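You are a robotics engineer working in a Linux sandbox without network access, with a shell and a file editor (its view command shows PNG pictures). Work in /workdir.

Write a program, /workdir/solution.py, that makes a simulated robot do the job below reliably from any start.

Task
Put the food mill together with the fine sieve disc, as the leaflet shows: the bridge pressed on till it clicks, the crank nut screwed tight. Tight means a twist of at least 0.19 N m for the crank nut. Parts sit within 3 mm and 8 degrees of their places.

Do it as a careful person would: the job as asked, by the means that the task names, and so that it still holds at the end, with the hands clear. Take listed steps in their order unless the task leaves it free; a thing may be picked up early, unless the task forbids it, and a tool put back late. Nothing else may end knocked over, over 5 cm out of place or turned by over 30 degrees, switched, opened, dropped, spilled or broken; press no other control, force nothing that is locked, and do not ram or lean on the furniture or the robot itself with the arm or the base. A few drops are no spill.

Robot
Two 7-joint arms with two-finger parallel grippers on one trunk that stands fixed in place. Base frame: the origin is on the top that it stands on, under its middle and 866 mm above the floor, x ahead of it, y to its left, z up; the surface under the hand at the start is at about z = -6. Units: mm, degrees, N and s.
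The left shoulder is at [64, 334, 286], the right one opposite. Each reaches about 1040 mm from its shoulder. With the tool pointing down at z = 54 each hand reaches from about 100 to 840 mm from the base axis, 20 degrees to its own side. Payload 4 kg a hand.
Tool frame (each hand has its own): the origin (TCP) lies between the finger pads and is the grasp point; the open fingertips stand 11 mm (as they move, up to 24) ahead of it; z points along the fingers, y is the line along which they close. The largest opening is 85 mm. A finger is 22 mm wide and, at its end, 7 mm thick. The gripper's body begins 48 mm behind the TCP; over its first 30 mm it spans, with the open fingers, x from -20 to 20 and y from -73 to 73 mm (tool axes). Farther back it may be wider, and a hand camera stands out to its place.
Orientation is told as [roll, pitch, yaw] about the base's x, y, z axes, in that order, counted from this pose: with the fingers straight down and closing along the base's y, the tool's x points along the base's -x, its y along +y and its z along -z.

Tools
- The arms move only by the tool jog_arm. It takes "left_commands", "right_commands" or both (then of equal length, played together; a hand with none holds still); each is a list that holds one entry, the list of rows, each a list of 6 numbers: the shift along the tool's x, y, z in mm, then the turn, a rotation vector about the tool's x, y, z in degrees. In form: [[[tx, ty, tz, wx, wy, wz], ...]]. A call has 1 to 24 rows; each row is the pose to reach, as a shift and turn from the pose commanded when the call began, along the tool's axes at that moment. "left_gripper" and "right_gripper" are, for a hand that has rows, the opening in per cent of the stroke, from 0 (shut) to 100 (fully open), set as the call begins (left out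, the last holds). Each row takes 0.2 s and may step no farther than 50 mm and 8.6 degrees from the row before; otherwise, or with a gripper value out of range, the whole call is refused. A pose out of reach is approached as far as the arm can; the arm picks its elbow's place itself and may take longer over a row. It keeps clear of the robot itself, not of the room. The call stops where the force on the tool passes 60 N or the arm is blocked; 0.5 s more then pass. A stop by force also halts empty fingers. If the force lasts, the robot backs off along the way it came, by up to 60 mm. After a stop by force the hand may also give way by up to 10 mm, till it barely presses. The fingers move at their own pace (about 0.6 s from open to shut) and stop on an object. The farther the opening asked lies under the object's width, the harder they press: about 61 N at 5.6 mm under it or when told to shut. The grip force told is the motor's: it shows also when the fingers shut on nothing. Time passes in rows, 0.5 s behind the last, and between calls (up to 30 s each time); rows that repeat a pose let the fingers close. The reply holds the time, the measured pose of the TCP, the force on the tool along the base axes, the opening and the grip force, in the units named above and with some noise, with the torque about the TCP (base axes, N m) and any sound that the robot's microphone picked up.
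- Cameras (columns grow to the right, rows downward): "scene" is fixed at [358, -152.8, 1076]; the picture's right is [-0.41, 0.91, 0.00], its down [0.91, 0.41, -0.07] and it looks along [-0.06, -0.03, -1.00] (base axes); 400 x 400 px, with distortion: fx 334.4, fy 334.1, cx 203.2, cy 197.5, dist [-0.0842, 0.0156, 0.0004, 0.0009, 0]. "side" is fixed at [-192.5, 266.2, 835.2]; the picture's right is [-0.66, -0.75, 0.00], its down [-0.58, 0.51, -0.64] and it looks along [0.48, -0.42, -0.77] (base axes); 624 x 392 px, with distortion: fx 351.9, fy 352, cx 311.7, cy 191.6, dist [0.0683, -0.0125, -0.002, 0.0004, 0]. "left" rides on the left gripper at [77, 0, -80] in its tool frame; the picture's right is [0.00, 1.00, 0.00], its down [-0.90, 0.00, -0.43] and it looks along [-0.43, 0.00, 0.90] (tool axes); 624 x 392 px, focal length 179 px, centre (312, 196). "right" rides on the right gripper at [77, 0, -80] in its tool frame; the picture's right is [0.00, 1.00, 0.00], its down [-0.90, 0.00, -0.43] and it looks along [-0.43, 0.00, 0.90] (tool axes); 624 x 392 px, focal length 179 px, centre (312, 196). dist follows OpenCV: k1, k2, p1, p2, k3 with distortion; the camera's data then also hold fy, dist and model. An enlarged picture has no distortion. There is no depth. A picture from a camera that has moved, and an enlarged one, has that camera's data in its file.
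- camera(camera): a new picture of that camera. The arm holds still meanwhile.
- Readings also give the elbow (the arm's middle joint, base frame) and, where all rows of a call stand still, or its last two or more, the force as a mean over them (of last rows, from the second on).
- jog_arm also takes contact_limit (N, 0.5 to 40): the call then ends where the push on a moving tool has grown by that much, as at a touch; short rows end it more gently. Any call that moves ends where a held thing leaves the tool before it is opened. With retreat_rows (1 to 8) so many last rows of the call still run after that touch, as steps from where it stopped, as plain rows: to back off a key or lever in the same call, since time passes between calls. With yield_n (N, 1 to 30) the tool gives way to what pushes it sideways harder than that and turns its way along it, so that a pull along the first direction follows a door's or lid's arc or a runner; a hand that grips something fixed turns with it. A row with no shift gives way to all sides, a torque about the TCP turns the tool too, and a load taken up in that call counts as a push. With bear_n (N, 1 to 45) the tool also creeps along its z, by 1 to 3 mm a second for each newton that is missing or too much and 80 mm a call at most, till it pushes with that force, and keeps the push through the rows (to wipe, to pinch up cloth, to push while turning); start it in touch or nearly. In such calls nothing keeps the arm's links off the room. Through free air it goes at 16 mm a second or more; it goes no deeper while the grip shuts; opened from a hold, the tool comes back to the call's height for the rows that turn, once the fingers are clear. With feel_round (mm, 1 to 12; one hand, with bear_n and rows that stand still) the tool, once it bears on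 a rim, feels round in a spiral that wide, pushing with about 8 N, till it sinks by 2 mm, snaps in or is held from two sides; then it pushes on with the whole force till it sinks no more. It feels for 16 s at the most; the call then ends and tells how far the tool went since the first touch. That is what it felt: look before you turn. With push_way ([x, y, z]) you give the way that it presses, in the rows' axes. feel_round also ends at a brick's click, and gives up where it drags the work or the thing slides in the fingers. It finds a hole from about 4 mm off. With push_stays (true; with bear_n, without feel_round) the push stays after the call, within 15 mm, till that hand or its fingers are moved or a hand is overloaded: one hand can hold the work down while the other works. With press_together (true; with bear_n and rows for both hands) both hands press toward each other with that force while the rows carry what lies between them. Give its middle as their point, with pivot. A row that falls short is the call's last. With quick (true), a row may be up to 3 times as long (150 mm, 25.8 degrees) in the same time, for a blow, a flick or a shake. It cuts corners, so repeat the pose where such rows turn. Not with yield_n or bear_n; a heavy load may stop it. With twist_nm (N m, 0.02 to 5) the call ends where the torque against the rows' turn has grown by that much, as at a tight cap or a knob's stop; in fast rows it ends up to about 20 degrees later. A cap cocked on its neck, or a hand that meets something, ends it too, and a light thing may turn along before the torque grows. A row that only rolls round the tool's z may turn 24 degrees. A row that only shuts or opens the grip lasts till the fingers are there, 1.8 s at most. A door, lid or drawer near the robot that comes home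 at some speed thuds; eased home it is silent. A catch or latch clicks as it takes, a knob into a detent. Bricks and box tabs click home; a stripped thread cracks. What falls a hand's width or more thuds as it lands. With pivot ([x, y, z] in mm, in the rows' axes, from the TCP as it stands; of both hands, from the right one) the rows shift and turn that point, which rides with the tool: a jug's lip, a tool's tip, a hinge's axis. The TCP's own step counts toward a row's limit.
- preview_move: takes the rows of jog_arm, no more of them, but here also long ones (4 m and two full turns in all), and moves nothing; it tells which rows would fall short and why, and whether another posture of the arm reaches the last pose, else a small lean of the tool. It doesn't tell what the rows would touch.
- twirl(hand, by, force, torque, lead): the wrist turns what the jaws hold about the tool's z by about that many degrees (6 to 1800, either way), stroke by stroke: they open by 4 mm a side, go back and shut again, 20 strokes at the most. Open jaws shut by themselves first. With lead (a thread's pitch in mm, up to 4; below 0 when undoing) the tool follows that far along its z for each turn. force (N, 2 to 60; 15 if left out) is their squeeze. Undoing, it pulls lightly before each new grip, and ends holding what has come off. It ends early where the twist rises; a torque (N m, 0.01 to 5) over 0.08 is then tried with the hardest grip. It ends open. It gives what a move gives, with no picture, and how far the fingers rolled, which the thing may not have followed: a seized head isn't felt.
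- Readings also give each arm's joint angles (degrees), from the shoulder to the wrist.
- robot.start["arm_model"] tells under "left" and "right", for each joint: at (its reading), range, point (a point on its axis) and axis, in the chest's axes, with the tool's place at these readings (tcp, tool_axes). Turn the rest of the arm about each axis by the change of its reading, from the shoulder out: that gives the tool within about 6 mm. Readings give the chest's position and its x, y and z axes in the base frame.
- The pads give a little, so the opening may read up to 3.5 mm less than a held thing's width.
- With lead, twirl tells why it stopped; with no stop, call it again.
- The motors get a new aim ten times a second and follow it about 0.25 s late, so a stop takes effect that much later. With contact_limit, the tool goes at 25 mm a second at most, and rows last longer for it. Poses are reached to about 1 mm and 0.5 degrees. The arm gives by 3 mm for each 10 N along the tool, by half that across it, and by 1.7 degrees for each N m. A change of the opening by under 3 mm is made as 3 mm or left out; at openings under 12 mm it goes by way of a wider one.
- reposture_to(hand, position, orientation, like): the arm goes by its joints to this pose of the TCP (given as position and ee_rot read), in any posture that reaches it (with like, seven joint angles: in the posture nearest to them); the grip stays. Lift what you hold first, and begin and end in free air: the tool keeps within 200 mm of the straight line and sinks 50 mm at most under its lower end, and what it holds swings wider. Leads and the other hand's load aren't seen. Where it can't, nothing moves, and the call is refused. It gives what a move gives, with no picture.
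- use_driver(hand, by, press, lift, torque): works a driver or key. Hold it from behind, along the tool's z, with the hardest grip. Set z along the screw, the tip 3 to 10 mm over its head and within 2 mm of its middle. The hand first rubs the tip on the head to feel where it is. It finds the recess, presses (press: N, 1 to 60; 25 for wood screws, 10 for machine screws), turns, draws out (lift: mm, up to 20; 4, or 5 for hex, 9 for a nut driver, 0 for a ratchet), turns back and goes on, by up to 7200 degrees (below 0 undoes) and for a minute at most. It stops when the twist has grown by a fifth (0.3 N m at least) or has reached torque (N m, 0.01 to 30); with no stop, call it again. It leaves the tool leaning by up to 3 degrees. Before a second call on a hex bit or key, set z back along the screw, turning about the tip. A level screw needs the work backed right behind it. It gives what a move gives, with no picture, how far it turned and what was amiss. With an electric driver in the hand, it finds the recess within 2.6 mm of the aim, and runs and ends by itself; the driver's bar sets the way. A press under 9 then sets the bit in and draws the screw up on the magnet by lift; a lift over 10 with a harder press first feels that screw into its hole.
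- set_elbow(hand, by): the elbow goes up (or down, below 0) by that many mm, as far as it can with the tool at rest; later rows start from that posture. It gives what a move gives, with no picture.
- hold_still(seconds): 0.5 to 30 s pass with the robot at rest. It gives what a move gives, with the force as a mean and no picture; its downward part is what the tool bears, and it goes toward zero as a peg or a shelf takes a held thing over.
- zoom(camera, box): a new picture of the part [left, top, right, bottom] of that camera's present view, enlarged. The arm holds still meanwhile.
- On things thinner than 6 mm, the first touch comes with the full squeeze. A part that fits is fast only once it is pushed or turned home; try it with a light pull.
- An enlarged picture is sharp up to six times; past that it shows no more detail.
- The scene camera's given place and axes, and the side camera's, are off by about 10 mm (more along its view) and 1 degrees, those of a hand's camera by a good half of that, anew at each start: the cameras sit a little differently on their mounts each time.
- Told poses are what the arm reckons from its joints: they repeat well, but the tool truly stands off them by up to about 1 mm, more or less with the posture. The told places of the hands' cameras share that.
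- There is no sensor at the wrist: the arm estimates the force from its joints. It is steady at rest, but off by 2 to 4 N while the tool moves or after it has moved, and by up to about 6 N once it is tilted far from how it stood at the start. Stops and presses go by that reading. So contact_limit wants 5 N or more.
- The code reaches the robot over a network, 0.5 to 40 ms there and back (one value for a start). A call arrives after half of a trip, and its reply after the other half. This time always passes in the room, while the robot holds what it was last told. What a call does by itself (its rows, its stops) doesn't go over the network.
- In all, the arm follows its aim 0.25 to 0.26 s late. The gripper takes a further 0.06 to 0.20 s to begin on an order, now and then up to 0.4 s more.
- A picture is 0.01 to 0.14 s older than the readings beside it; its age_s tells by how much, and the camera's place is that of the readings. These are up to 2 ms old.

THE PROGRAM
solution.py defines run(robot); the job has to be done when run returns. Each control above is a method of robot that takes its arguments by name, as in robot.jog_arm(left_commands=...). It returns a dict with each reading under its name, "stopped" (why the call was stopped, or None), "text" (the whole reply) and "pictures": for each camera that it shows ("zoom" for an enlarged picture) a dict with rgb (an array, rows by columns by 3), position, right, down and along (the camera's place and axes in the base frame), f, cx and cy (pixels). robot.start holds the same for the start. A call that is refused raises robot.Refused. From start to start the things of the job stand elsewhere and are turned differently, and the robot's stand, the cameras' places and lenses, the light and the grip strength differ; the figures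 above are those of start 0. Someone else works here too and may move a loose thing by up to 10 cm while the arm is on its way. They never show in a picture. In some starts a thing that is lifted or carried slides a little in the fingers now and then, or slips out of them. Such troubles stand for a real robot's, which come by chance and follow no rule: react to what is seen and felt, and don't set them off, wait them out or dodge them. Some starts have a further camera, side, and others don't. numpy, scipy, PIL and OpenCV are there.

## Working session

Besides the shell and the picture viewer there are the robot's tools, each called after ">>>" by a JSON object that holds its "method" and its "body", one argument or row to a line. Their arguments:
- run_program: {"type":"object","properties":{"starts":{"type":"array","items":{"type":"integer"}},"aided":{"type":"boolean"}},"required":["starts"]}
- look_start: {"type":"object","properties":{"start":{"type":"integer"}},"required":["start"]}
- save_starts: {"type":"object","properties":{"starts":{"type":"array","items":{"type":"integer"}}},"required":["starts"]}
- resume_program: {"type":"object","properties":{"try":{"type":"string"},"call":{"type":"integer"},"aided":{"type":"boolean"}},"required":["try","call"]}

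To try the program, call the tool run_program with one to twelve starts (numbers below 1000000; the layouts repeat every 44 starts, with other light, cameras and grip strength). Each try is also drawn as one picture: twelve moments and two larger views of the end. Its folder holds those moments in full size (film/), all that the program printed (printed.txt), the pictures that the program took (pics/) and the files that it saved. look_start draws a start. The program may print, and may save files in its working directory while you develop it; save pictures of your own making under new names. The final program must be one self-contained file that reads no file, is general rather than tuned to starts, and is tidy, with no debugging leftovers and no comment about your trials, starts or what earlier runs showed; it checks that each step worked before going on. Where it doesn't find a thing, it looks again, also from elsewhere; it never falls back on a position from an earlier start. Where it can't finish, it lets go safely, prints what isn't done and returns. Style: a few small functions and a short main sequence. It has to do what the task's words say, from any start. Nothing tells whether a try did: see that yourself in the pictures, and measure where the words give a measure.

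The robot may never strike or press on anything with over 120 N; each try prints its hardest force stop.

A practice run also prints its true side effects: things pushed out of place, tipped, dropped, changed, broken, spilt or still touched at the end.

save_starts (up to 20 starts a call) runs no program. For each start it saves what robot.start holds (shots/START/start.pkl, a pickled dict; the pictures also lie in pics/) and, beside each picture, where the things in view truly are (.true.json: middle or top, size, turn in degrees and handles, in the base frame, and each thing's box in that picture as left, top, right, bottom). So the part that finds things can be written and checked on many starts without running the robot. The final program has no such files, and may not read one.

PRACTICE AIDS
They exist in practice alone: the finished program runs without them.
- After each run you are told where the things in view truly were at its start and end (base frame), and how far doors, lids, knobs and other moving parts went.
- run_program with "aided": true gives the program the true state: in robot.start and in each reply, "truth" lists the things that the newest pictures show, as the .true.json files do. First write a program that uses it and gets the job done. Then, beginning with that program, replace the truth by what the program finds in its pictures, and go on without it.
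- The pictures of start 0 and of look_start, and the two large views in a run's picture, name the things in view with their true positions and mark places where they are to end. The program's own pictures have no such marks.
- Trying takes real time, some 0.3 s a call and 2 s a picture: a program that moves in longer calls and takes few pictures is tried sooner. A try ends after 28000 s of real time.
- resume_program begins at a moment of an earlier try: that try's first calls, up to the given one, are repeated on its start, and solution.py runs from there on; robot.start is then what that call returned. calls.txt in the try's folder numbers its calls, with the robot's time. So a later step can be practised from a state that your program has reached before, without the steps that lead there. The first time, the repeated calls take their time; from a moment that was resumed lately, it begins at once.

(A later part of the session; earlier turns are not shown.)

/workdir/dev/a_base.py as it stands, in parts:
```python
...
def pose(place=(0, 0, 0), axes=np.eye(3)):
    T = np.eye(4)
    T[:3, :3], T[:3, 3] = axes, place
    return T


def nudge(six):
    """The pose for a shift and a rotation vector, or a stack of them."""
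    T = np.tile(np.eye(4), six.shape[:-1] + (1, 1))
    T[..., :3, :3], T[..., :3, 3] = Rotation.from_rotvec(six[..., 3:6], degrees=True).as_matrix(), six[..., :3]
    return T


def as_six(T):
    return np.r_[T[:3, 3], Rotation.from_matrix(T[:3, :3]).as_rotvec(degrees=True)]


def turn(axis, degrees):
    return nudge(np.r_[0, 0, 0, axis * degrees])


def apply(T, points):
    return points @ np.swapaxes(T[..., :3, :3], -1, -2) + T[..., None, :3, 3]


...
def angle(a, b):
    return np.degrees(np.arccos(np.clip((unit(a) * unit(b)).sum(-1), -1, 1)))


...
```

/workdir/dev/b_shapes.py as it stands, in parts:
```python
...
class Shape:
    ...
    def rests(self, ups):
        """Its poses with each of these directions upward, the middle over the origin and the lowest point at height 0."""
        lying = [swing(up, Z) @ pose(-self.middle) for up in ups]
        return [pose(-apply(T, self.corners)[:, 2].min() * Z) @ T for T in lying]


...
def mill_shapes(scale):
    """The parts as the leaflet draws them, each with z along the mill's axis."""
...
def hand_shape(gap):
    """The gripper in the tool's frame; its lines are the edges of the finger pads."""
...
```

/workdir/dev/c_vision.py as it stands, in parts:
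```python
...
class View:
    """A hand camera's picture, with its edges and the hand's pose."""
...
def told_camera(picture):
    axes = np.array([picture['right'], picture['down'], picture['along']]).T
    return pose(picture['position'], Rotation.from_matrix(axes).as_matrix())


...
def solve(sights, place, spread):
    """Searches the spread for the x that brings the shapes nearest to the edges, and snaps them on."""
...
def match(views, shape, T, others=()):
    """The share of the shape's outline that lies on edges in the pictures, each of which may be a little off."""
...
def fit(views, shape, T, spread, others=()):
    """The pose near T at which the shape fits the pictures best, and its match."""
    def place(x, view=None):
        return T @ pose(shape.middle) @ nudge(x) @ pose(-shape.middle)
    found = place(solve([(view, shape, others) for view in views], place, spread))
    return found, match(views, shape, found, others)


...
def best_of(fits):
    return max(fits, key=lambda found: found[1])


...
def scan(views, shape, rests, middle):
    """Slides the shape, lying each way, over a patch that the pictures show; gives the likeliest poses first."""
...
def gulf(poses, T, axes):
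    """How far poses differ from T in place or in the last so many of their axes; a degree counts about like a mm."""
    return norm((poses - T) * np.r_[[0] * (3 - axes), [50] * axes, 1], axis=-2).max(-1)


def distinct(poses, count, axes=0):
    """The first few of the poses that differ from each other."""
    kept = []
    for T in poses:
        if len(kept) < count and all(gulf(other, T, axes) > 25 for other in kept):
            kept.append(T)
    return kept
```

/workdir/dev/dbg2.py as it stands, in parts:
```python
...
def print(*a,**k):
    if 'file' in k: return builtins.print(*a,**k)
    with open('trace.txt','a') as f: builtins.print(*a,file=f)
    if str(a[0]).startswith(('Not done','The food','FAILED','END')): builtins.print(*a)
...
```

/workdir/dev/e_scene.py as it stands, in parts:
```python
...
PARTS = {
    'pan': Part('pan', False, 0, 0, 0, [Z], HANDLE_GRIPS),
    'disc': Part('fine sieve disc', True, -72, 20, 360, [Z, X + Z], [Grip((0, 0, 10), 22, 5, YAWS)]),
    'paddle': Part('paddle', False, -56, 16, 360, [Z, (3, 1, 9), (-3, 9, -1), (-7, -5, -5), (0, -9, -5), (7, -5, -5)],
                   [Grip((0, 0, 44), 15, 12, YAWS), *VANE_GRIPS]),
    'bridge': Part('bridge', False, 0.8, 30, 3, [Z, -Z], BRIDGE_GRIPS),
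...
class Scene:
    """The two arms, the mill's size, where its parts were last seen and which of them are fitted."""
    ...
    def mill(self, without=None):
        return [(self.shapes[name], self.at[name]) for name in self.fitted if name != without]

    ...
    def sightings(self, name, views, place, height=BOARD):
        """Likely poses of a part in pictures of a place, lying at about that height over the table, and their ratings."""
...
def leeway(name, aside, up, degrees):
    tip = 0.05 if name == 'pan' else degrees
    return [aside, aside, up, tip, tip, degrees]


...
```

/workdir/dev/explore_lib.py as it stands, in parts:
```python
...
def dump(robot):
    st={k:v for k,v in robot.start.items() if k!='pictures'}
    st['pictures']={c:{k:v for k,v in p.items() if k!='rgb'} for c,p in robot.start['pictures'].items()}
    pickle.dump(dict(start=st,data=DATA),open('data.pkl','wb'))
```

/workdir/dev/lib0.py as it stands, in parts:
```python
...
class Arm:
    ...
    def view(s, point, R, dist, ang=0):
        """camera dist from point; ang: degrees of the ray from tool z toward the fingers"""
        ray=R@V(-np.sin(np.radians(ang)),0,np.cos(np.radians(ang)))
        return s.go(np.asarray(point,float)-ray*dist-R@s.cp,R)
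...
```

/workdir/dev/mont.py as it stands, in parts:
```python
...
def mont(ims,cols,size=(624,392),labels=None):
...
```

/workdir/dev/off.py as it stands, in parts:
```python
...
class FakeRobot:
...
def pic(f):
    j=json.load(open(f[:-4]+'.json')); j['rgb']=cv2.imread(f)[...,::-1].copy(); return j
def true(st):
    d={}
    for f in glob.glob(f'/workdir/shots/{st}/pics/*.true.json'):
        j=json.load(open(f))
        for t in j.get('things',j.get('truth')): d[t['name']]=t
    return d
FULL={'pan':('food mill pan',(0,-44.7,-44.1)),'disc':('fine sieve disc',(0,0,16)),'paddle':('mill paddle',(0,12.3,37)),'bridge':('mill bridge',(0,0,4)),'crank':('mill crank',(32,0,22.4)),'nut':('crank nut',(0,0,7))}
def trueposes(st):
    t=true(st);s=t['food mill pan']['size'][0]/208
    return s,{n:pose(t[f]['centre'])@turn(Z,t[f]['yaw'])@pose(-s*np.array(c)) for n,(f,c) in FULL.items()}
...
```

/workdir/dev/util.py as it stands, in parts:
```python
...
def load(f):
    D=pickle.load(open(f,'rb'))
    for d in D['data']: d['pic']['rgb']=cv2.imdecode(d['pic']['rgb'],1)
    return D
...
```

View /workdir/runs/052_start305/film.png

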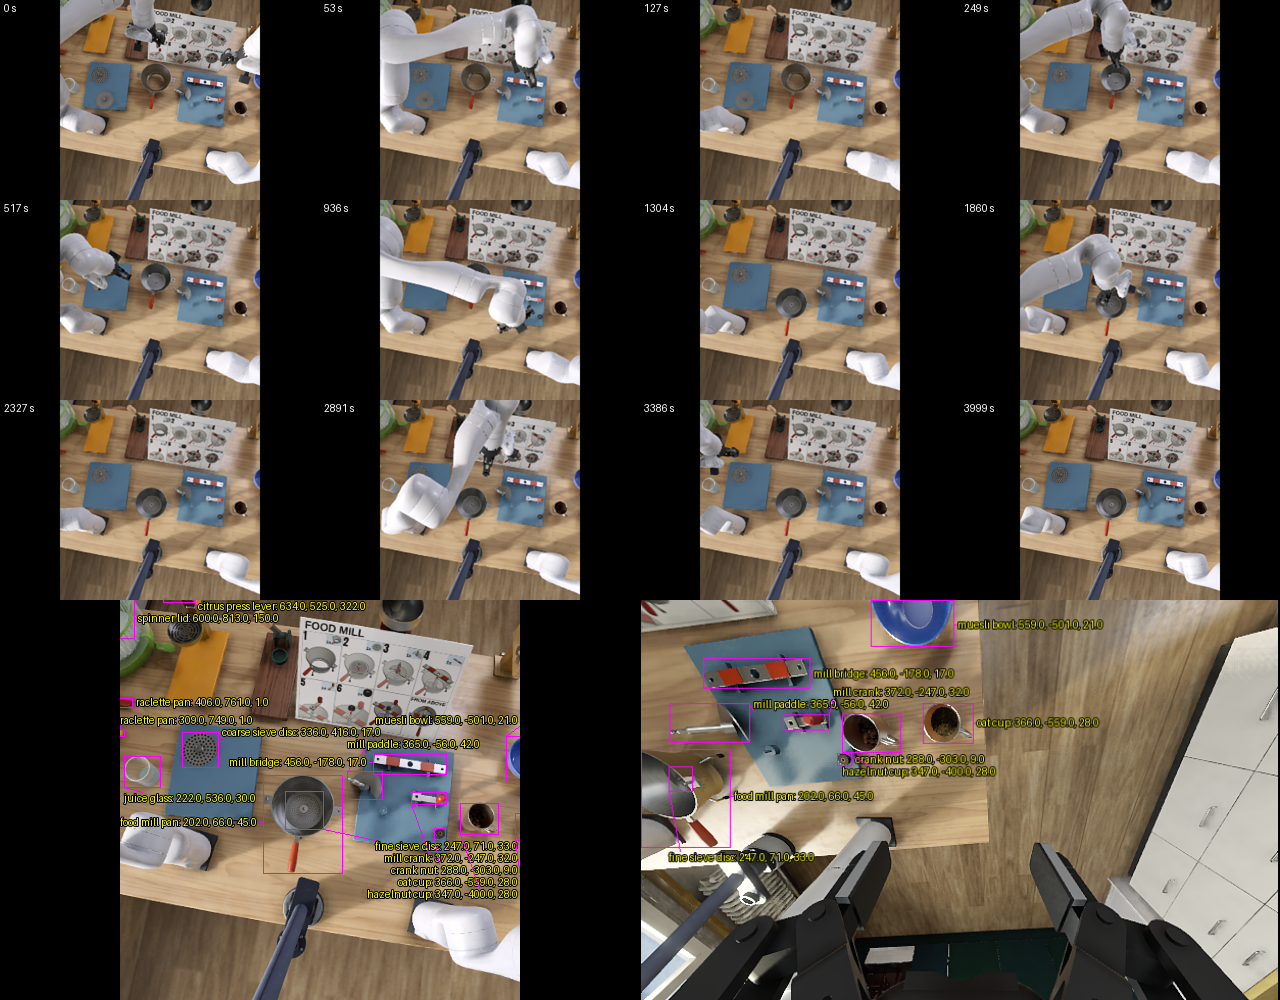

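```bash
cd /workdir && ls runs/052_start305 && ls runs/052_start305/pics | head -80 | tr '\n' ' ' && ls runs/052_start305/pics | wc -l && sed -n 1,5p runs/052_start305/calls.txt && cat dev/cold.py && cat dev/off.py
```

```text
calls.txt
film
film.png
pics
printed.txt
solution.py
000_left.json 000_left.png 000_right.json 000_right.png 000_scene.json 000_scene.png 000_side.json 000_side.png 005_zoom.json 005_zoom.png 007_zoom.json 007_zoom.png 009_zoom.json 009_zoom.png 015_zoom.json 015_zoom.png 017_zoom.json 017_zoom.png 019_zoom.json 019_zoom.png 023_zoom.json 023_zoom.png 027_zoom.json 027_zoom.png 030_zoom.json 030_zoom.png 034_zoom.json 034_zoom.png 037_zoom.json 037_zoom.png 041_zoom.json 041_zoom.png 044_zoom.json 044_zoom.png 048_zoom.json 048_zoom.png 056_zoom.json 056_zoom.png 059_zoom.json 059_zoom.png 063_zoom.json 063_zoom.png 068_zoom.json 068_zoom.png 073_zoom.json 073_zoom.png 081_zoom.json 081_zoom.png 085_zoom.json 085_zoom.png 090_zoom.json 090_zoom.png 094_zoom.json 094_zoom.png 098_zoom.json 098_zoom.png 1000_zoom.json 1000_zoom.png 1003_zoom.json 1003_zoom.png 1007_zoom.json 1007_zoom.png 1012_zoom.json 1012_zoom.png 1017_zoom.json 1017_zoom.png 1020_zoom.json 1020_zoom.png 1023_zoom.json 1023_zoom.png 1026_zoom.json 1026_zoom.png 1030_zoom.json 1030_zoom.png 1035_zoom.json 1035_zoom.png 1038_zoom.json 1038_zoom.png 103_zoom.json 103_zoom.png 634
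1 1.8 s jog_arm
2 8.0 s reposture_to
3 9.7 s jog_arm
4 9.7 s zoom
5 11.3 s jog_arm
#!/usr/bin/env python3
"""cold.py X Y Z YAW SCALE STEP END [PATIENCE]: resume build without saved state (pan axis given)"""
import sys,subprocess
x,y,z,yaw,s,step,end=sys.argv[1:8];pat=sys.argv[8] if len(sys.argv)>8 else 14
fitted=[n for n in ['disc','paddle','bridge',None,'crank','nut'][:int(step)-1] if n]
open('/workdir/tmp/cold.py','w').write(f'''
def cold(scene):
    global match
    scene.focus=min(scene.arms,key=lambda a:a.tool[2,3]).tool[:3,3]
    fingers=[sight_fingers(arm) for arm in scene.arms]; m=match; match=lambda *a:m(*a)+.3
    scene.scale={s};scene.shapes=mill_shapes({s})
    scene.calibrate(scene.right,fingers[1],upright(({x},{y},{z}),{yaw})); scene.calibrate(scene.left,fingers[0],scene.at['pan']); match=m
    for name in {fitted}:
        scene.at[name]=seats(scene,name)[0]; scene.fitted.append(name)
    for name in {fitted[-2:]}: survey_mill(scene,name)
    import os
    for k,v in {__import__('os').environ.get('AT','{}')}.items(): scene.at[k]=pose(v)
STEPS[:]=[('cold',cold)]+STEPS[{step}:{end}]
_attempt=attempt
def attempt(scene,title,step): return _attempt(scene,title,step,{pat})
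_run0=run
def run(robot):
    st=robot.hold_still(seconds=0.5); st['pictures']={{}}
    for k in ('left','right'): st['pictures'].update(robot.camera(camera=k)['pictures'])
    robot.start=st; _run0(robot)
''')
subprocess.run('bash /workdir/dev/mk.sh dev/g_main.py $EXTRA tmp/cold.py',shell=True)
"""offline harness"""
import sys,json,glob,os,pickle
sys.path.insert(0,'/workdir/dev')
from mont import mont
for _f in ('a_base','b_shapes','c_vision','d_arm','dbg'): exec(open(f'/workdir/dev/{_f}.py').read())
class FakeRobot:
    def __init__(s,st): s.start=pickle.load(open(f'/workdir/shots/{st}/start.pkl','rb'))
def pic(f):
    j=json.load(open(f[:-4]+'.json')); j['rgb']=cv2.imread(f)[...,::-1].copy(); return j
def true(st):
    d={}
    for f in glob.glob(f'/workdir/shots/{st}/pics/*.true.json'):
        j=json.load(open(f))
        for t in j.get('things',j.get('truth')): d[t['name']]=t
    return d
FULL={'pan':('food mill pan',(0,-44.7,-44.1)),'disc':('fine sieve disc',(0,0,16)),'paddle':('mill paddle',(0,12.3,37)),'bridge':('mill bridge',(0,0,4)),'crank':('mill crank',(32,0,22.4)),'nut':('crank nut',(0,0,7))}
def trueposes(st):
    t=true(st);s=t['food mill pan']['size'][0]/208
    return s,{n:pose(t[f]['centre'])@turn(Z,t[f]['yaw'])@pose(-s*np.array(c)) for n,(f,c) in FULL.items()}
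for _f in ('e_scene','f_task','g_main'): exec(open(f'/workdir/dev/{_f}.py').read())
class Obj: pass
def run_log(run):
    f=open(f'/workdir/runs/{run}/views.pkl','rb');L=[]
    try:
        while True: L.append(pickle.load(f))
    except EOFError: return L
TOLD=Arm(FakeRobot(0),'left').told_mount
def run_views(run,a=0,b=99999,late_mount=True):
    """views of a run by call number"""
    L=[d for d in run_log(run)];V={}
    L0=run_log({'030_start48':'028_start48','031_start37':'028_start37'}.get(run,run))
    last={d['side']:d['mount'] for d in L}
    for d in L:
        f=f"/workdir/runs/{run}/v{d['no']:04d}.pkl"
        if not a<=d['no']<=b or d['no'] in V: continue
        if os.path.exists(f): p=pickle.load(open(f,'rb')); p['rgb']=cv2.imdecode(p['rgb'],1)
        elif (k:=[e['no'] for e in L].index(d['no']))<len(g:=sorted(glob.glob(f"/workdir/runs/{run}/pics/*_zoom.png"))): p=pic(g[k])
        else: continue
        arm=Obj();arm.side=d['side'];arm.gap=d['gap'];arm.told_mount=d['told'] if 'told' in d else next(e['mount'] for e in L0 if e['side']==d['side']);arm.mount=last[d['side']] if late_mount else d['mount']
        sh=shapes_of(d['scale']) if d['load'] else None;arm.load=[(sh[n],T) for n,T in d['load']]
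        V[d['no']]=v=View(arm,p);v.d=d;v.no=d['no']
    return V
shapes_of=lru_cache(None)(mill_shapes)
def scene_of(d):
    s=Scene(FakeRobot(0));s.scale=d['scale'];s.shapes=shapes_of(s.scale);s.at=dict(d['at']);s.fitted=list(d['fitted'])
    if 'pan' in s.at: s.table=s.at['pan'][2,3]-100.3*s.scale
    return s
def fits_of(run):
    f=open(f'/workdir/runs/{run}/fits.pkl','rb');L=[]
    try:
        while True: L.append(pickle.load(f))
    except EOFError: return L
def crop(view,shape,T,size=312,draw=True,r=1.5):
    c=view.pixels(inv(view.camera)@T,shape.middle[None])[0];h=r*shape.radius*view.focal/norm((T-view.camera)[:3,3]);k=size/2/h
    im=cv2.warpAffine(view.rgb[...,::-1].copy(),np.array([[k,0,size/2-k*c[0]],[0,k,size/2-k*c[1]]]),(size,size),flags=cv2.INTER_CUBIC)
    im=np.uint8(255*(im/255.)**.7)
    if draw:
        for q in (view.edges-c)*k+size/2: cv2.circle(im,(int(round(q[0])),int(round(q[1]))),0,(255,255,0),-1)
        _,s,a=view.outline(shape,T); m=abs(view.misses(s,a,2.5))<1.5
        for q,o in zip((s-c)*k+size/2,m): cv2.circle(im,(int(round(q[0])),int(round(q[1]))),1,(0,255,0) if o else (255,0,255),-1)
    return im
```

```bash
cd /workdir && cat dev/mont.py && cat dev/dbg.py && cat dev/dbg2.py && cat dev/mk.sh && cat runs/052_start305/pics/034_zoom.json && python - <<'E'
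import json,glob
for st in (41,):
    for f in glob.glob(f'/workdir/shots/{st}/pics/*.true.json')[:1]:
        j=json.load(open(f))
        for t in j.get('things',j.get('truth')):
            if 'mill' in t['name'] or 'nut' in t['name']: print(t)
E
```

```text
#!/usr/bin/env python3
"""mont.py out cols files... : montage"""
import sys,cv2,numpy as np,os
def mont(ims,cols,size=(624,392),labels=None):
    out=[]
    for k,i in enumerate(ims):
        s=min(size[0]/i.shape[1],size[1]/i.shape[0]); j=cv2.resize(i,None,fx=s,fy=s,interpolation=cv2.INTER_AREA) if abs(s-1)>1e-3 else i
        c=np.zeros((size[1],size[0],3),np.uint8); j=j[:size[1],:size[0]]; c[:j.shape[0],:j.shape[1]]=j
        if labels: cv2.putText(c,labels[k],(3,14),0,0.45,(0,255,255),1,cv2.LINE_AA)
        out.append(c)
    while len(out)%cols: out.append(out[0]*0)
    return np.vstack([np.hstack(out[i:i+cols]) for i in range(0,len(out),cols)])
if __name__=='__main__':
    ims=[cv2.imread(f) for f in sys.argv[3:]]
    if os.environ.get('FLIP'): ims=[i[::-1,::-1].copy() for i in ims]
    sc=float(os.environ.get('SC',1))
    cv2.imwrite(sys.argv[1],mont(ims,int(sys.argv[2]),(int(624*sc),int(392*sc)),[os.path.basename(f)[:-4] for f in sys.argv[3:]]))

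# ---- debugging aids (dev only)
import pickle, time
np.set_printoptions(precision=2, suppress=True, linewidth=200)
DATA=[]; LAST={}
def show(A,tag=''):
    r=LAST['reply']
    extra=[l for l in r['text'].split('\n') if not l.startswith(('left_','right_','chest','time_s')) and 'joints allow' not in l]
    print('  ',tag,A.side[0],r['time_s'],A.tool[:3,3],r[A.side+'_ee_rot'],'w',A.gap,r[A.side+'_gripper_force'],'F',A.force,*extra)
def truth(r): return {t['name']:t for t in r.get('truth',[])}
def overlay(view,items,name):
    im=view.rgb[...,::-1].copy()
    for shape,T,others in items:
        _,s,a=view.outline(shape,T,others); m=abs(view.misses(s,a,2.5))<1.5
        for q,o in zip(np.round(s).astype(int),m): cv2.circle(im,(int(q[0]),int(q[1])),0,(0,255,0) if o else (255,0,255),-1)
    im=im[::-1,::-1].copy()
    if name:
        LAST['n']=LAST.get('n',0)+1; cv2.imwrite('ov%03d_%s.png'%(LAST['n'],name),im)
    return im
def resumed(robot):
    st=robot.hold_still(seconds=0.5); st['pictures']={}
    for k in ('left','right'): st['pictures'].update(robot.camera(camera=k)['pictures'])
    class Rb:
        start=st
        def __getattr__(self,n): return getattr(robot,n)
    rb=Rb(); return Arm(rb,'left'),Arm(rb,'right')
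def snapshot(A,name,box=(200,130,424,270)):
    v=A.zoom(box); overlay(v,[],name)
def tr(robot,names=('crank nut','mill crank','mill paddle','food mill pan'),cam='right'):
    t=truth(robot.camera(camera=cam)); print('      TR',*[(n[-5:],t[n]['centre'],t[n]['yaw'],t[n].get('tilt')) for n in names if n in t])
class Ears:
    def __init__(s,r): s.r=r; s.start=r.start; s.Refused=r.Refused
    def __getattr__(s,n):
        def f(**k):
            o=getattr(s.r,n)(**k)
            for l in o['text'].split('\n'):
                if 'heard' in l or 'reach' in l: print('   >>>',n,o.get('time_s'),l[:150])
            return o
        return f

_note=Arm.note
def _n(self,reply): LAST['reply']=reply; return _note(self,reply)
Arm.note=_n
_rep=Arm.reposture
def _r(self,T):
    if T is self.berth: return _rep(self,T)
    print('   REPOSTURE',self.side,'from',self.polar(self.tool),'to',self.polar(T),'joints',self.joints,'want',self.posture(T[None])); show(self); _rep(self,T)
Arm.reposture=_r

# ---- tracing (dev only)
import traceback,builtins
def print(*a,**k):
    if 'file' in k: return builtins.print(*a,**k)
    with open('trace.txt','a') as f: builtins.print(*a,file=f)
    if str(a[0]).startswith(('Not done','The food','FAILED','END')): builtins.print(*a)
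def fmt(T): return '%s up%s h%.1f'%(T[:3,3].round(1),(T[:2,2]*57.3).round(1) if T[2,2]>.9 else T[:3,2].round(2),heading(T))
def now(): return '[%5.0f #%d]'%(LAST['reply']['time_s'],LAST.get('calls',0))
def nameof(shape): return next((k for k,v in LAST['scene'].shapes.items() if v is shape),'?')
def wrap(owner,name,after=None,before=None):
    f=owner[name] if isinstance(owner,dict) else getattr(owner,name)
    def g(*a,**k):
        if before: before(*a,**k)
        r=f(*a,**k)
        if after: after(r,*a,**k)
        return r
    if isinstance(owner,dict): owner[name]=g
    else: setattr(owner,name,g)
G_=globals()
class Count:
    def __init__(s,r): s.r=r; s.start=r.start; s.Refused=r.Refused
    def __getattr__(s,n):
        def f(**k):
            LAST['calls']=LAST.get('calls',0)+1
            try: o=getattr(s.r,n)(**k)
            except s.Refused as e: LAST['calls']-=1; print('   >>> REFUSED',now(),n,e); raise
            with open('log.txt','a') as f: print('#%d'%LAST['calls'],n,{a:((len(b[0]),np.round(b[0][-1],1).tolist()) if 'commands' in a else b) for a,b in k.items()},'|',' | '.join(l for l in o['text'].split('\n') if not l.startswith(('chest',)) and 'elbow' not in l),file=f)
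            for l in o['text'].split('\n'):
                if 'heard' in l or 'reach' in l or ('stopped' in l and 'as much as was asked' not in l) or 'feel_round' in k and not l.startswith(('left_','right_','chest','time_s')): print('   >>>',now(),n,k.get('bear_n',''),l[:170])
            if o.get('truth'): LAST['truth']={**LAST.get('truth',{}),**truth(o)}
            return o
        return f
def _scene(r,self,robot): LAST['scene']=self
wrap(Scene,'__init__',_scene)
def _view(r,v,arm,picture):
    v.no=LAST.get('calls',0); sc=LAST.get('scene')
    if picture: pickle.dump({**picture,'rgb':cv2.imencode('.webp',picture['rgb'],[cv2.IMWRITE_WEBP_QUALITY,101])[1]},open('v%04d.pkl'%v.no,'wb'))
    if sc:
        with open('views.pkl','ab') as f: pickle.dump(dict(no=v.no,side=arm.side,gap=arm.gap,mount=arm.mount,told=arm.told_mount,load=[(nameof(s),T) for s,T in arm.load],scale=sc.scale,at=dict(sc.at),fitted=list(sc.fitted),by=[x.name for x in traceback.extract_stack()[-9:] if x.name!='g']),f)
wrap(View,'__init__',_view)
def _fit(r,views,shape,T,spread,others=()):
    by=[x.name for x in traceback.extract_stack()[:-1] if x.name not in('g','<listcomp>')][-1].replace('survey_mill','review')
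    LAST['fit']=(views,shape,r,others)
    if by in('sightings','<genexpr>'): return
    LAST['sc']=r[1]
    with open('fits.pkl','ab') as f: pickle.dump(dict(nos=[v.no for v in views],by=by,name=nameof(shape),T0=T,T=r[0],score=r[1],spread=spread),f)
    print('   fit',now(),by,nameof(shape),'%.2f'%r[1],fmt(r[0]),'d',as_six(inv(T)@r[0]).round(1))
    if by!='review' or nameof(shape) not in LAST['scene'].fitted[:-1]:
        cv2.imwrite('ov%03d_%s_%s.jpg'%(views[-1].no,by,nameof(shape)),np.hstack([overlay(v,[(shape,r[0],others)],None) for v in views]))
wrap(G_,'fit',_fit); wrap(G_,'track',_fit)
wrap(Scene,'likeliest',lambda r,s,f,*c:print(now(),'sightings',[(np.int32(T[:3,3]).tolist(),round(float(next(a for a,b in f if b is T)),2)) for T in r]))
wrap(Scene,'measure',lambda r,s,n,g:print(now(),'measure',n,r,*([[round(float(blackness(v,LAST['fit'][2][0][:3]@(0,0,7,1))),2) for v in LAST['fit'][0]]] if n=='nut' else [[count_holes(v,LAST['fit'][2][0],s.shapes[n].radius) for v in LAST['fit'][0]]] if n=='disc' else [])))
wrap(Scene,'calibrate',lambda r,s,a,f,g:print(now(),'calibrate',a.side,r,'scale %.3f'%s.scale,'table %.1f'%s.table,'mount',as_six(inv(a.told_mount)@a.mount),fmt(s.at['pan']) if r else '',np.array([match([v],hand_shape(v.gap),v.tool) for v,*_ in f])))
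wrap(G_,'choose',lambda R,s,n:[print(now(),'plan',n,r.where==SEAT,(r.arm.side,r.grip[:3,3].round(1),'lean %.0f/%.0f cost %.1f'%(lean_of(s.at[n]@r.grip),lean_of(r.goal@r.grip),r.cost),fmt(s.at[n]),'->',fmt(r.goal))) for r in R])
wrap(G_,'pick',lambda r,s,n,p:print(now(),'picked',n,p.arm.gap,'of %.1f'%p.width,'slid',as_six(p.grip@p.arm.load[0][1]).round(1)))
wrap(G_,'lower',lambda r,a,goal,e:print(now(),'lowered %.1f'%r,'off',as_six(inv(goal)@a.tool@a.load[0][1]).round(1),'F',a.force))
class Dummy: pass
wrap(G_,'attempt',lambda r,s,t,*a:(print(now(),'STEP',t,r),_view(0,Dummy(),s.right,0)))
wrap(G_,'roll',lambda r,a,d:LAST.__setitem__('rolls',LAST.get('rolls',[])+['%.0f%s'%(a.polar(a.tool)[6],'!' if a.reply['stopped'] else '')]))
wrap(G_,'twist_on_knob',lambda r,s,i:LAST['rolls'].append(':%.3f '%r))
wrap(G_,'stroke',lambda r,s,*i:print(now(),'stroke',r,s.past_snug,''.join(LAST.pop('rolls')),s.right.tool[:3,3],s.right.force))
wrap(G_,'grip_nut',lambda r,s,x:print(now(),'grip_nut',s.right.gap,s.right.tool[:3,3],s.right.force,s.right.joints[6]))
wrap(G_,'cage_knob',lambda r,s:print(now(),'caged',s.left.gap,'lean %.0f'%lean_of(s.left.tool),s.left.joints,r))
def _tr(self,*a): print(now(),'TROUBLE',*a,[x.name for x in traceback.extract_stack()[-9:-1] if x.name!='g']); Exception.__init__(self,*a)
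Trouble.__init__=_tr
if 'run' in G_:
    _run=run
    def run(robot):
        t0=time.process_time(); _run(Count(robot)); print('cpu %.0f'%(time.process_time()-t0))
def undo_test(scene):
    """dev only: measures the twist that it takes to move the nut on and back"""
    review(scene,'nut'); point_crank(scene,crank_heading(scene),12); idle=cage_knob(scene); grip_nut(scene,-100); o=[]
    for k in range(14):
        roll(scene.right,-5); o.append(round(float(twist_on_knob(scene,idle)),3))
    print('UNDO: ',o); LAST.pop('rolls')
    let_go(scene.right); let_go(scene.left)
wrap(G_,'draw_out',lambda r,s,a:norm((a.tool-LAST['dt'])[:3,3])>2 and print(now(),'>>> drawn out',(a.tool-LAST['dt'])[:3,3].round(1)),lambda s,a:LAST.__setitem__('dt',a.tool))
#!/bin/bash
# traced build: mk.sh [main file]
cd /workdir; cat dev/a_base.py dev/b_shapes.py dev/c_vision.py dev/d_arm.py dev/e_scene.py dev/f_task.py "${@:-dev/g_main.py}" dev/dbg.py dev/dbg2.py > solution.py; python3 -m pyflakes solution.py 2>/dev/null | grep -i "undefined"; python3 -c "import ast;ast.parse(open('solution.py').read())"
{"position": [397.0, 145.0, 389.0], "right": [-0.9661, -0.258, -0.0009], "down": [-0.2335, 0.873, 0.4281], "along": [-0.1097, 0.4139, -0.9037], "f": 378.0, "cx": 310.9, "cy": 328.8, "age_s": 0.122}{'name': 'food mill pan', 'centre': [339.0, 82.0, 45.0], 'size': [203.0, 251.0, 109.0], 'yaw': -83.0, 'tilt': 0, 'foot_top_z': [-10.0, 100.0], 'box': [320, 179, 425, 293]}
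{'name': 'mill paddle', 'centre': [366.0, -54.0, 42.0], 'size': [96.0, 71.0, 95.0], 'yaw': -133.0, 'tilt': 41, 'foot_top_z': [-33.0, 117.0], 'box': [267, 238, 317, 284]}
{'name': 'mill crank', 'centre': [372.0, -247.0, 32.0], 'size': [86.0, 23.0, 44.0], 'yaw': -83.0, 'tilt': 0, 'foot_top_z': [10.0, 54.0], 'box': [174, 271, 224, 294]}
{'name': 'mill bridge', 'centre': [456.0, -178.0, 17.0], 'size': [203.0, 25.0, 8.0], 'yaw': -83.0, 'tilt': 0, 'foot_top_z': [12.0, 21.0], 'box': [182, 294, 295, 338]}
{'name': 'crank nut', 'centre': [288.0, -303.0, 9.0], 'size': [27.0, 27.0, 14.0], 'yaw': 33.0, 'tilt': 0, 'foot_top_z': [2.0, 16.0], 'box': [165, 248, 180, 261]}
{'name': 'nutcracker lever', 'centre': [657.0, 276.0, 195.0], 'handles': [[614.0, 271.0, 276.0]], 'moves': 'turns', 'axis': [0.12, -0.99, 0.0], 'pivot': [732.0, 285.0, 53.0], 'now': -0.0, 'shut_open': [0.0, 62.0], 'box': [554, 233, 588, 398]}
{'name': 'food mill right board', 'centre': [370.0, -189.0, 11.0], 'size': [255.0, 296.0, 41.0], 'yaw': -83.0, 'tilt': 0, 'foot_top_z': [-10.0, 31.0], 'box': [159, 214, 317, 374]}
{'name': 'hazelnut cup', 'centre': [347.0, -400.0, 28.0], 'size': [104.0, 72.0, 75.0], 'yaw': -113.0, 'tilt': 0, 'foot_top_z': [-10.0, 66.0], 'handles': [[330.0, -441.0, 32.0]], 'box': [90, 255, 147, 307]}
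{'name': 'food mill leaflet', 'centre': [625.0, -21.0, 123.0], 'size': [420.0, 193.0, 265.0], 'yaw': -84.0, 'tilt': 0, 'foot_top_z': [-10.0, 256.0], 'box': [196, 310, 529, 396]}
{'name': 'food mill left board', 'centre': [288.0, 354.0, -4.0], 'size': [249.0, 276.0, 11.0], 'yaw': -78.0, 'tilt': 0, 'foot_top_z': [-10.0, 2.0], 'box': [395, 160, 563, 282]}
{'name': 'nutcracker', 'centre': [626.0, 272.0, 27.0], 'size': [117.0, 282.0, 73.0], 'yaw': -83.0, 'tilt': 0, 'foot_top_z': [-10.0, 63.0], 'box': [442, 285, 564, 397]}
```

>>> {"method": "save_starts", "body": {
  "starts": [305,306,296,307]
}}

```text
shots/305: start.pkl, pics/000_scene.true.json, pics/000_right.true.json, pics/000_left.true.json, pics/000_side.true.json
shots/306: start.pkl, pics/000_scene.true.json, pics/000_right.true.json, pics/000_left.true.json, pics/000_side.true.json
shots/296: start.pkl, pics/000_scene.true.json, pics/000_right.true.json, pics/000_left.true.json, pics/000_side.true.json
shots/307: start.pkl, pics/000_scene.true.json, pics/000_right.true.json, pics/000_left.true.json, pics/000_side.true.json
```

```bash
cd /workdir && cat > tmp/q1.py <<'E'
exec(open('/workdir/dev/off.py').read())
for st in (305,306,296,307): print(st,true(st)['mill paddle'])
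P=np.array([365,-56,42.])
fs=sorted(glob.glob('runs/052_start305/pics/*_zoom.png'),key=lambda f:int(os.path.basename(f).split('_')[0]))
out=[];lab=[]
for f in fs:
    p=pic(f);C=told_camera(p);q=apply(inv(C),P[None])[0];uv=q[:2]/q[2]*p['f']+(p['cx'],p['cy'])
    if q[2]>0 and 40<uv[0]<584 and 40<uv[1]<352:
        n=os.path.basename(f).split('_')[0]
        print(n,p['f'],uv.round(),C[:3,3],end=' | ')
        h=75*p['f']/q[2];k=156/h
        out.append(cv2.warpAffine(p['rgb'][...,::-1].copy(),np.array([[k,0,156-k*uv[0]],[0,k,156-k*uv[1]]]),(312,312),flags=cv2.INTER_CUBIC));lab.append(n+' f%d'%p['f'])
        if len(out)==20: break
cv2.imwrite('tmp/m.png',mont(out,5,(312,312),lab))
E
python tmp/q1.py
```

```text
305 {'name': 'mill paddle', 'centre': [365.0, -56.0, 42.0], 'size': [96.0, 71.0, 95.0], 'yaw': -133.0, 'tilt': 41, 'foot_top_z': [-33.0, 117.0], 'box': [175, 90, 233, 133]}
306 {'name': 'mill paddle', 'centre': [419.0, -271.0, 50.0], 'size': [95.0, 71.0, 95.0], 'yaw': 111.0, 'tilt': 21, 'foot_top_z': [-15.0, 115.0], 'box': [142, 50, 206, 107]}
296 {'name': 'mill paddle', 'centre': [332.0, -26.0, 48.0], 'size': [96.0, 71.0, 96.0], 'yaw': -122.0, 'tilt': 31, 'foot_top_z': [-22.0, 119.0], 'box': [174, 79, 232, 123]}
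307 {'name': 'mill paddle', 'centre': [293.0, -38.0, 53.0], 'size': [97.0, 72.0, 97.0], 'yaw': -94.0, 'tilt': 21, 'foot_top_z': [-13.0, 119.0], 'box': [149, 48, 210, 102]}
037 378.1 [114. 288.] [138.9 -64.7 388.5] | 041 378.0 [325. 177.] [376.  -77.2 388.6] | 063 549.3 [248. 350.] [301.2 153.8 390.8] | 073 482.4 [104. 271.] [154.5 -23.3 351.3] | 090 447.8 [131. 245.] [180.4  89.4 365.2] | 272 378.0 [527. 191.] [221.4  64.6 388.4] | 275 392.8 [109.  84.] [ 216.3 -166.9  367.5] | 285 378.0 [342. 185.] [396.4 -74.8 388.3] | 288 392.7 [336. 318.] [420.6 162.7 369. ] | 292 390.6 [263. 285.] [216.7  42.1 368.4] | 357 401.2 [407. 345.] [ 177.1 -119.8  366.5] | 361 431.4 [232.  90.] [403.5  37.7 340.5] | 395 300.5 [548. 157.] [334.5  77.8 243.9] | 407 464.4 [552. 180.] [259.1 121.9 388.1] | 518 380.1 [133.  55.] [216.8 -67.8 388.7] | 528 390.6 [512. 285.] [272.2 143.  367.6] | 574 378.0 [326. 176.] [376.6 -76.8 388.4] | 577 392.7 [358. 308.] [436.8 151.1 371.9] | 581 392.8 [263. 285.] [217.   40.3 368.7] | 645 425.6 [195. 121.] [420.8  30.6 345.9] | 
```

View /workdir/tmp/m.png

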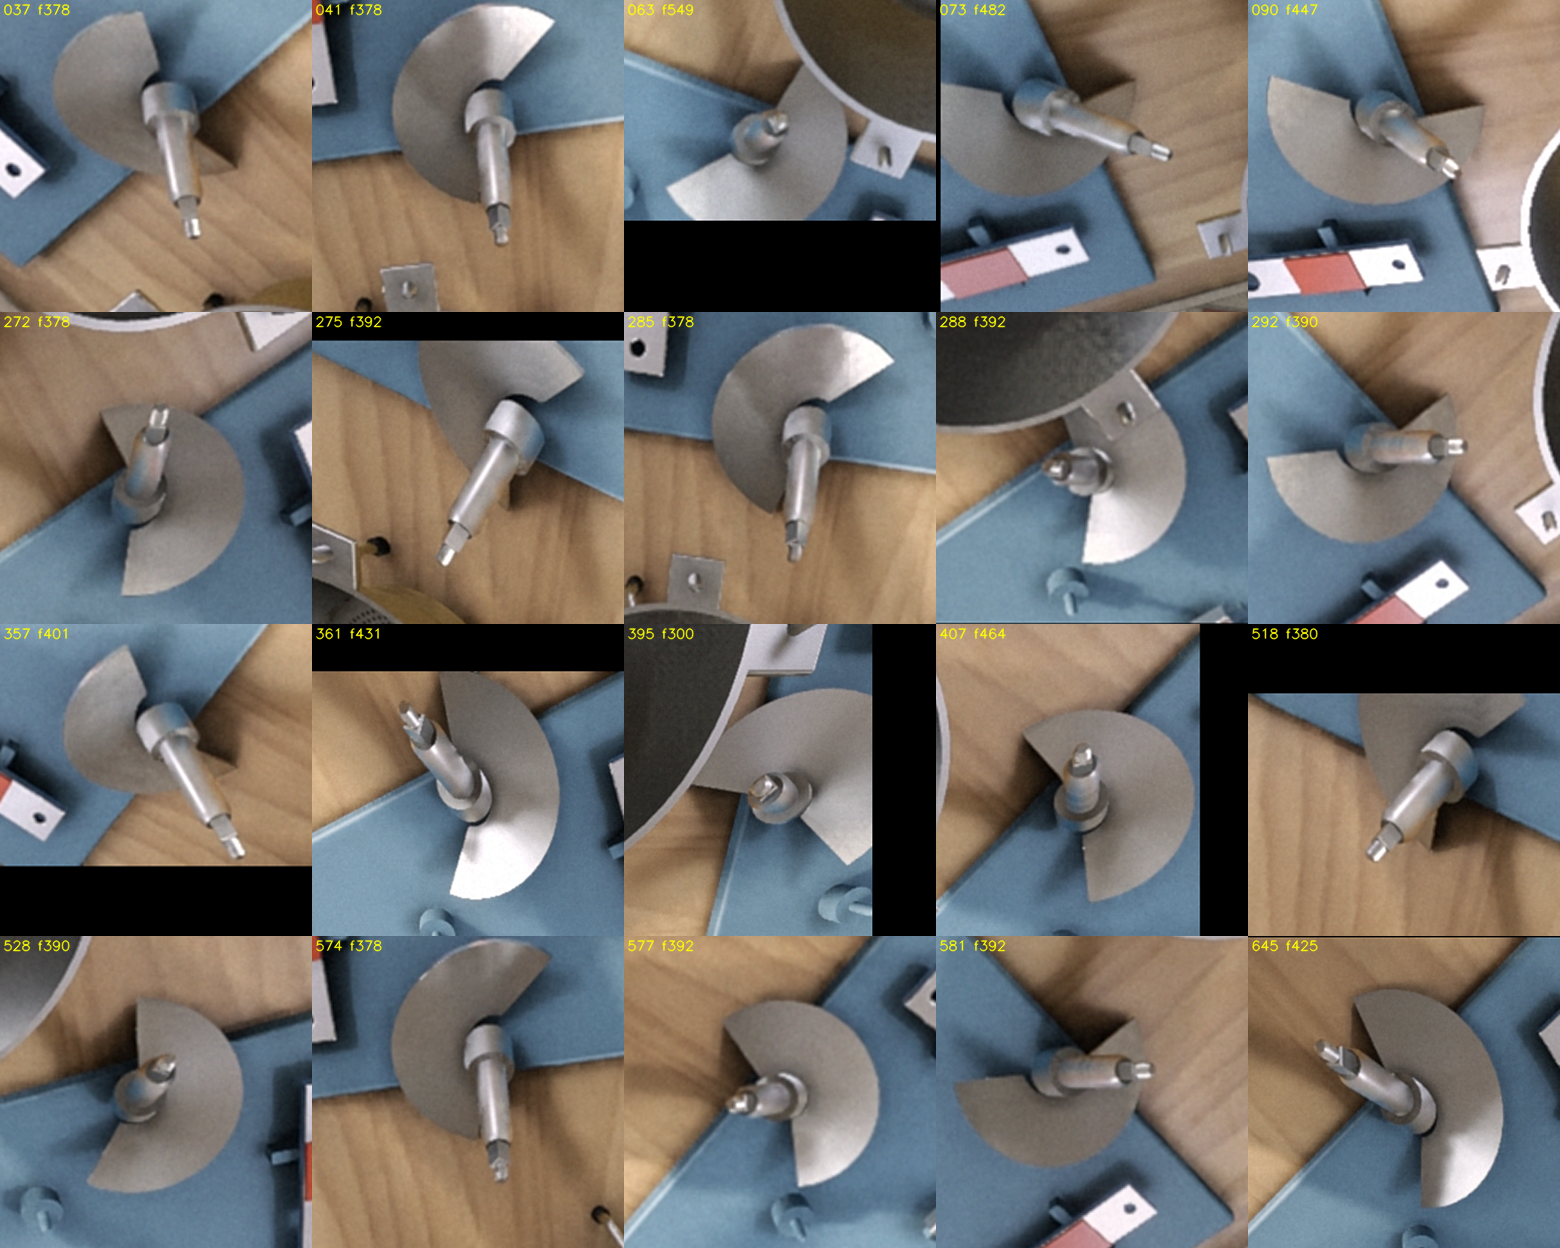

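```bash
cd /workdir && cat > tmp/q2.py <<'E'
exec(open('/workdir/dev/off.py').read())
import time
sts=sorted(int(s) for s in os.listdir('shots'))
for n in ('disc','paddle','bridge','crank'):
    print(n,[(st,true(st)[FULL[n][0]]['tilt']) for st in sts if FULL[n][0] in true(st) and true(st)[FULL[n][0]]['tilt']>3])
def clean_scene(run,st):
    sc=Scene(FakeRobot(st))
    for arm,nos in zip(sc.arms,((5,7,9),(15,17,19))):
        sights=[]
        for gap,no in zip((10,50,85),nos):
            arm.gap=gap; sights.append((View(arm,pic(f'runs/{run}/pics/{no:03d}_zoom.png')),hand_shape(gap),()))
        shifts=[nudge(solve(sights,lambda x,view:view.tool@nudge(x),[far,far,1.5*far,.3,.3,.3])) for far in (12,18,24)]
        arm.mount=inv(max(shifts,key=lambda T:sum(match([v],h,v.tool@T) for v,h,_ in sights)))@arm.mount
        print(arm.side,as_six(inv(arm.told_mount)@arm.mount))
    s,tp=trueposes(st);sc.scale=s;sc.shapes=mill_shapes(s);sc.at['pan']=tp['pan'];sc.fitted=['pan'];sc.table=tp['pan'][2,3]-100.3*s
    return sc
sc=clean_scene('052_start305',305)
for no in (37,41,285,288,292,272,275):
    print(no,[ (a.side,round(r[1],2),as_six(inv(sc.at['pan'])@r[0])[:3]) for a in sc.arms for r in [fit([View(a,pic(f'runs/052_start305/pics/{no:03d}_zoom.png'))],sc.shapes['pan'],sc.at['pan'],[15,15,.3,.05,.05,4])]])
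pickle.dump(dict(mounts=[a.mount for a in sc.arms]),open('tmp/m305.pkl','wb'))
E
python tmp/q2.py
```

```text
disc [(2, 13), (20, 10), (22, 8), (27, 13), (29, 11), (43, 13), (307, 13)]
paddle [(0, 21), (1, 21), (3, 21), (4, 21), (6, 21), (7, 21), (9, 21), (12, 21), (13, 31), (15, 21), (16, 21), (19, 21), (25, 11), (26, 21), (28, 10), (32, 27), (33, 25), (38, 21), (40, 21), (41, 41), (42, 21), (43, 21), (296, 31), (305, 41), (306, 21), (307, 21)]
bridge []
crank []
left [-2.03 -1.94  9.26 -0.07 -0.16  0.05]
right [-0.21 -1.48  5.71 -0.34 -0.09 -0.5 ]
37 [('left', np.float64(0.86), array([-0.69,  2.14, -0.09])), ('right', np.float64(0.79), array([-4.63,  2.86,  0.23]))]
41 [('left', np.float64(0.89), array([-1.32,  0.87,  0.04])), ('right', np.float64(0.76), array([-2.87, -1.02,  0.28]))]
285 [('left', np.float64(0.76), array([-1.17,  0.65,  0.1 ])), ('right', np.float64(0.66), array([-2.22, -1.1 ,  0.23]))]
288 [('left', np.float64(0.78), array([ 1.73, -0.13,  0.13])), ('right', np.float64(0.62), array([ 4.  ,  0.99, -0.26]))]
292 [('left', np.float64(0.77), array([ 1.28,  2.41, -0.29])), ('right', np.float64(0.6), array([1.11, 5.16, 0.1 ]))]
272 [('left', np.float64(0.78), array([ 1.26, -0.37,  0.19])), ('right', np.float64(0.76), array([0.97, 1.04, 0.21]))]
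275 [('left', np.float64(0.7), array([-0.78,  0.15, -0.01])), ('right', np.float64(0.62), array([-4.13, -0.57,  0.31]))]
```

```bash
cd /workdir && nproc && cat > tmp/q0.py <<'E'
exec(open('/workdir/dev/off.py').read())
import time
def scene305():
    sc=Scene(FakeRobot(305))
    for a,m in zip(sc.arms,pickle.load(open('/workdir/tmp/m305.pkl','rb'))['mounts']): a.mount=m
    s,tp=trueposes(305);sc.scale=s;sc.shapes=mill_shapes(s);sc.at['pan']=tp['pan'];sc.fitted=['pan'];sc.table=tp['pan'][2,3]-100.3*s
    return sc
def V(sc,*nos): return [View(sc.left,pic(f'/workdir/runs/052_start305/pics/{no:03d}_zoom.png')) for no in nos]
E
cat > tmp/q3.py <<'E'
exec(open('/workdir/tmp/q0.py').read())
sc=scene305();sh=sc.shapes['paddle'];vs=V(sc,285,288,292)
R=[]
for d in range(0,360,30):
    T=pose((365,-56,42))@turn(turn(Z,d)[:3,0],41)@turn(Z,-133)@pose(-sh.middle)
    R.append(fit(vs,sh,T,leeway('paddle',10,10,22),sc.mill()))
T,s=best_of(R);T,s=fit(vs,sh,T,leeway('paddle',3,3,6),sc.mill());print(T,s,'up in part',T[2,:3]);pickle.dump(T,open('tmp/T305.pkl','wb'))
print('angles to ups',[angle(T[2,:3],np.array(u,float)) for u in PARTS['paddle'].ups])
print('middle',apply(T,sh.middle[None]),'rest heights',[apply(r,sh.middle[None])[0,2]+sc.table+6 for r in sh.rests(np.array(PARTS['paddle'].ups))])
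for views,h in ((V(sc,41),12),(vs,6)):
    t=time.time();mid=np.r_[380,0,sc.table+h]
    P=scan(views,sh,sh.rests(np.array(PARTS['paddle'].ups)),mid);print('scan',time.time()-t)
    P=distinct(P,200,2)
    print([(k,round(gulf(p,T,3))) for k,p in enumerate(P) if gulf(p,T,3)<40])
    t=time.time();S=sc.sightings('paddle',views,(380,0,0),h);print('sightings',time.time()-t,[(round(a,2),round(gulf(p,T,3))) for a,p in sorted(S,key=lambda i:-i[0])[:6]])
E
python tmp/q3.py
```

```text
2
[[ -0.59   0.81  -0.03 356.73]
 [ -0.62  -0.43   0.66 -73.75]
 [  0.52   0.4    0.75  15.5 ]
 [  0.     0.     0.     1.  ]] 0.7745433789954338 up in part [0.52 0.4  0.75]
angles to ups [np.float64(41.02385366601887), np.float64(23.547125301320722), np.float64(81.94723412232432), np.float64(161.09365579244988), np.float64(136.0595900446474), np.float64(102.63948508927983)]
middle [[365.22 -55.01  47.76]] rest heights [np.float64(43.72911042659886), np.float64(38.60901734259947), np.float64(17.68691514305023), np.float64(16.09141616879628), np.float64(10.89139191058737), np.float64(16.420556825944608)]
scan 4.932011365890503
[(10, 35)]
sightings 6.348007917404175 [(np.float64(0.49), 187), (np.float64(0.42), 139), (np.float64(0.41), 71), (np.float64(0.32), 88)]
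scan 14.801926136016846
[(72, 35)]
sightings 41.85441064834595 [(np.float64(0.61), 166), (np.float64(0.61), 166), (np.float64(0.57), 174), (np.float64(0.57), 163), (np.float64(0.57), 185), (np.float64(0.57), 149)]
```

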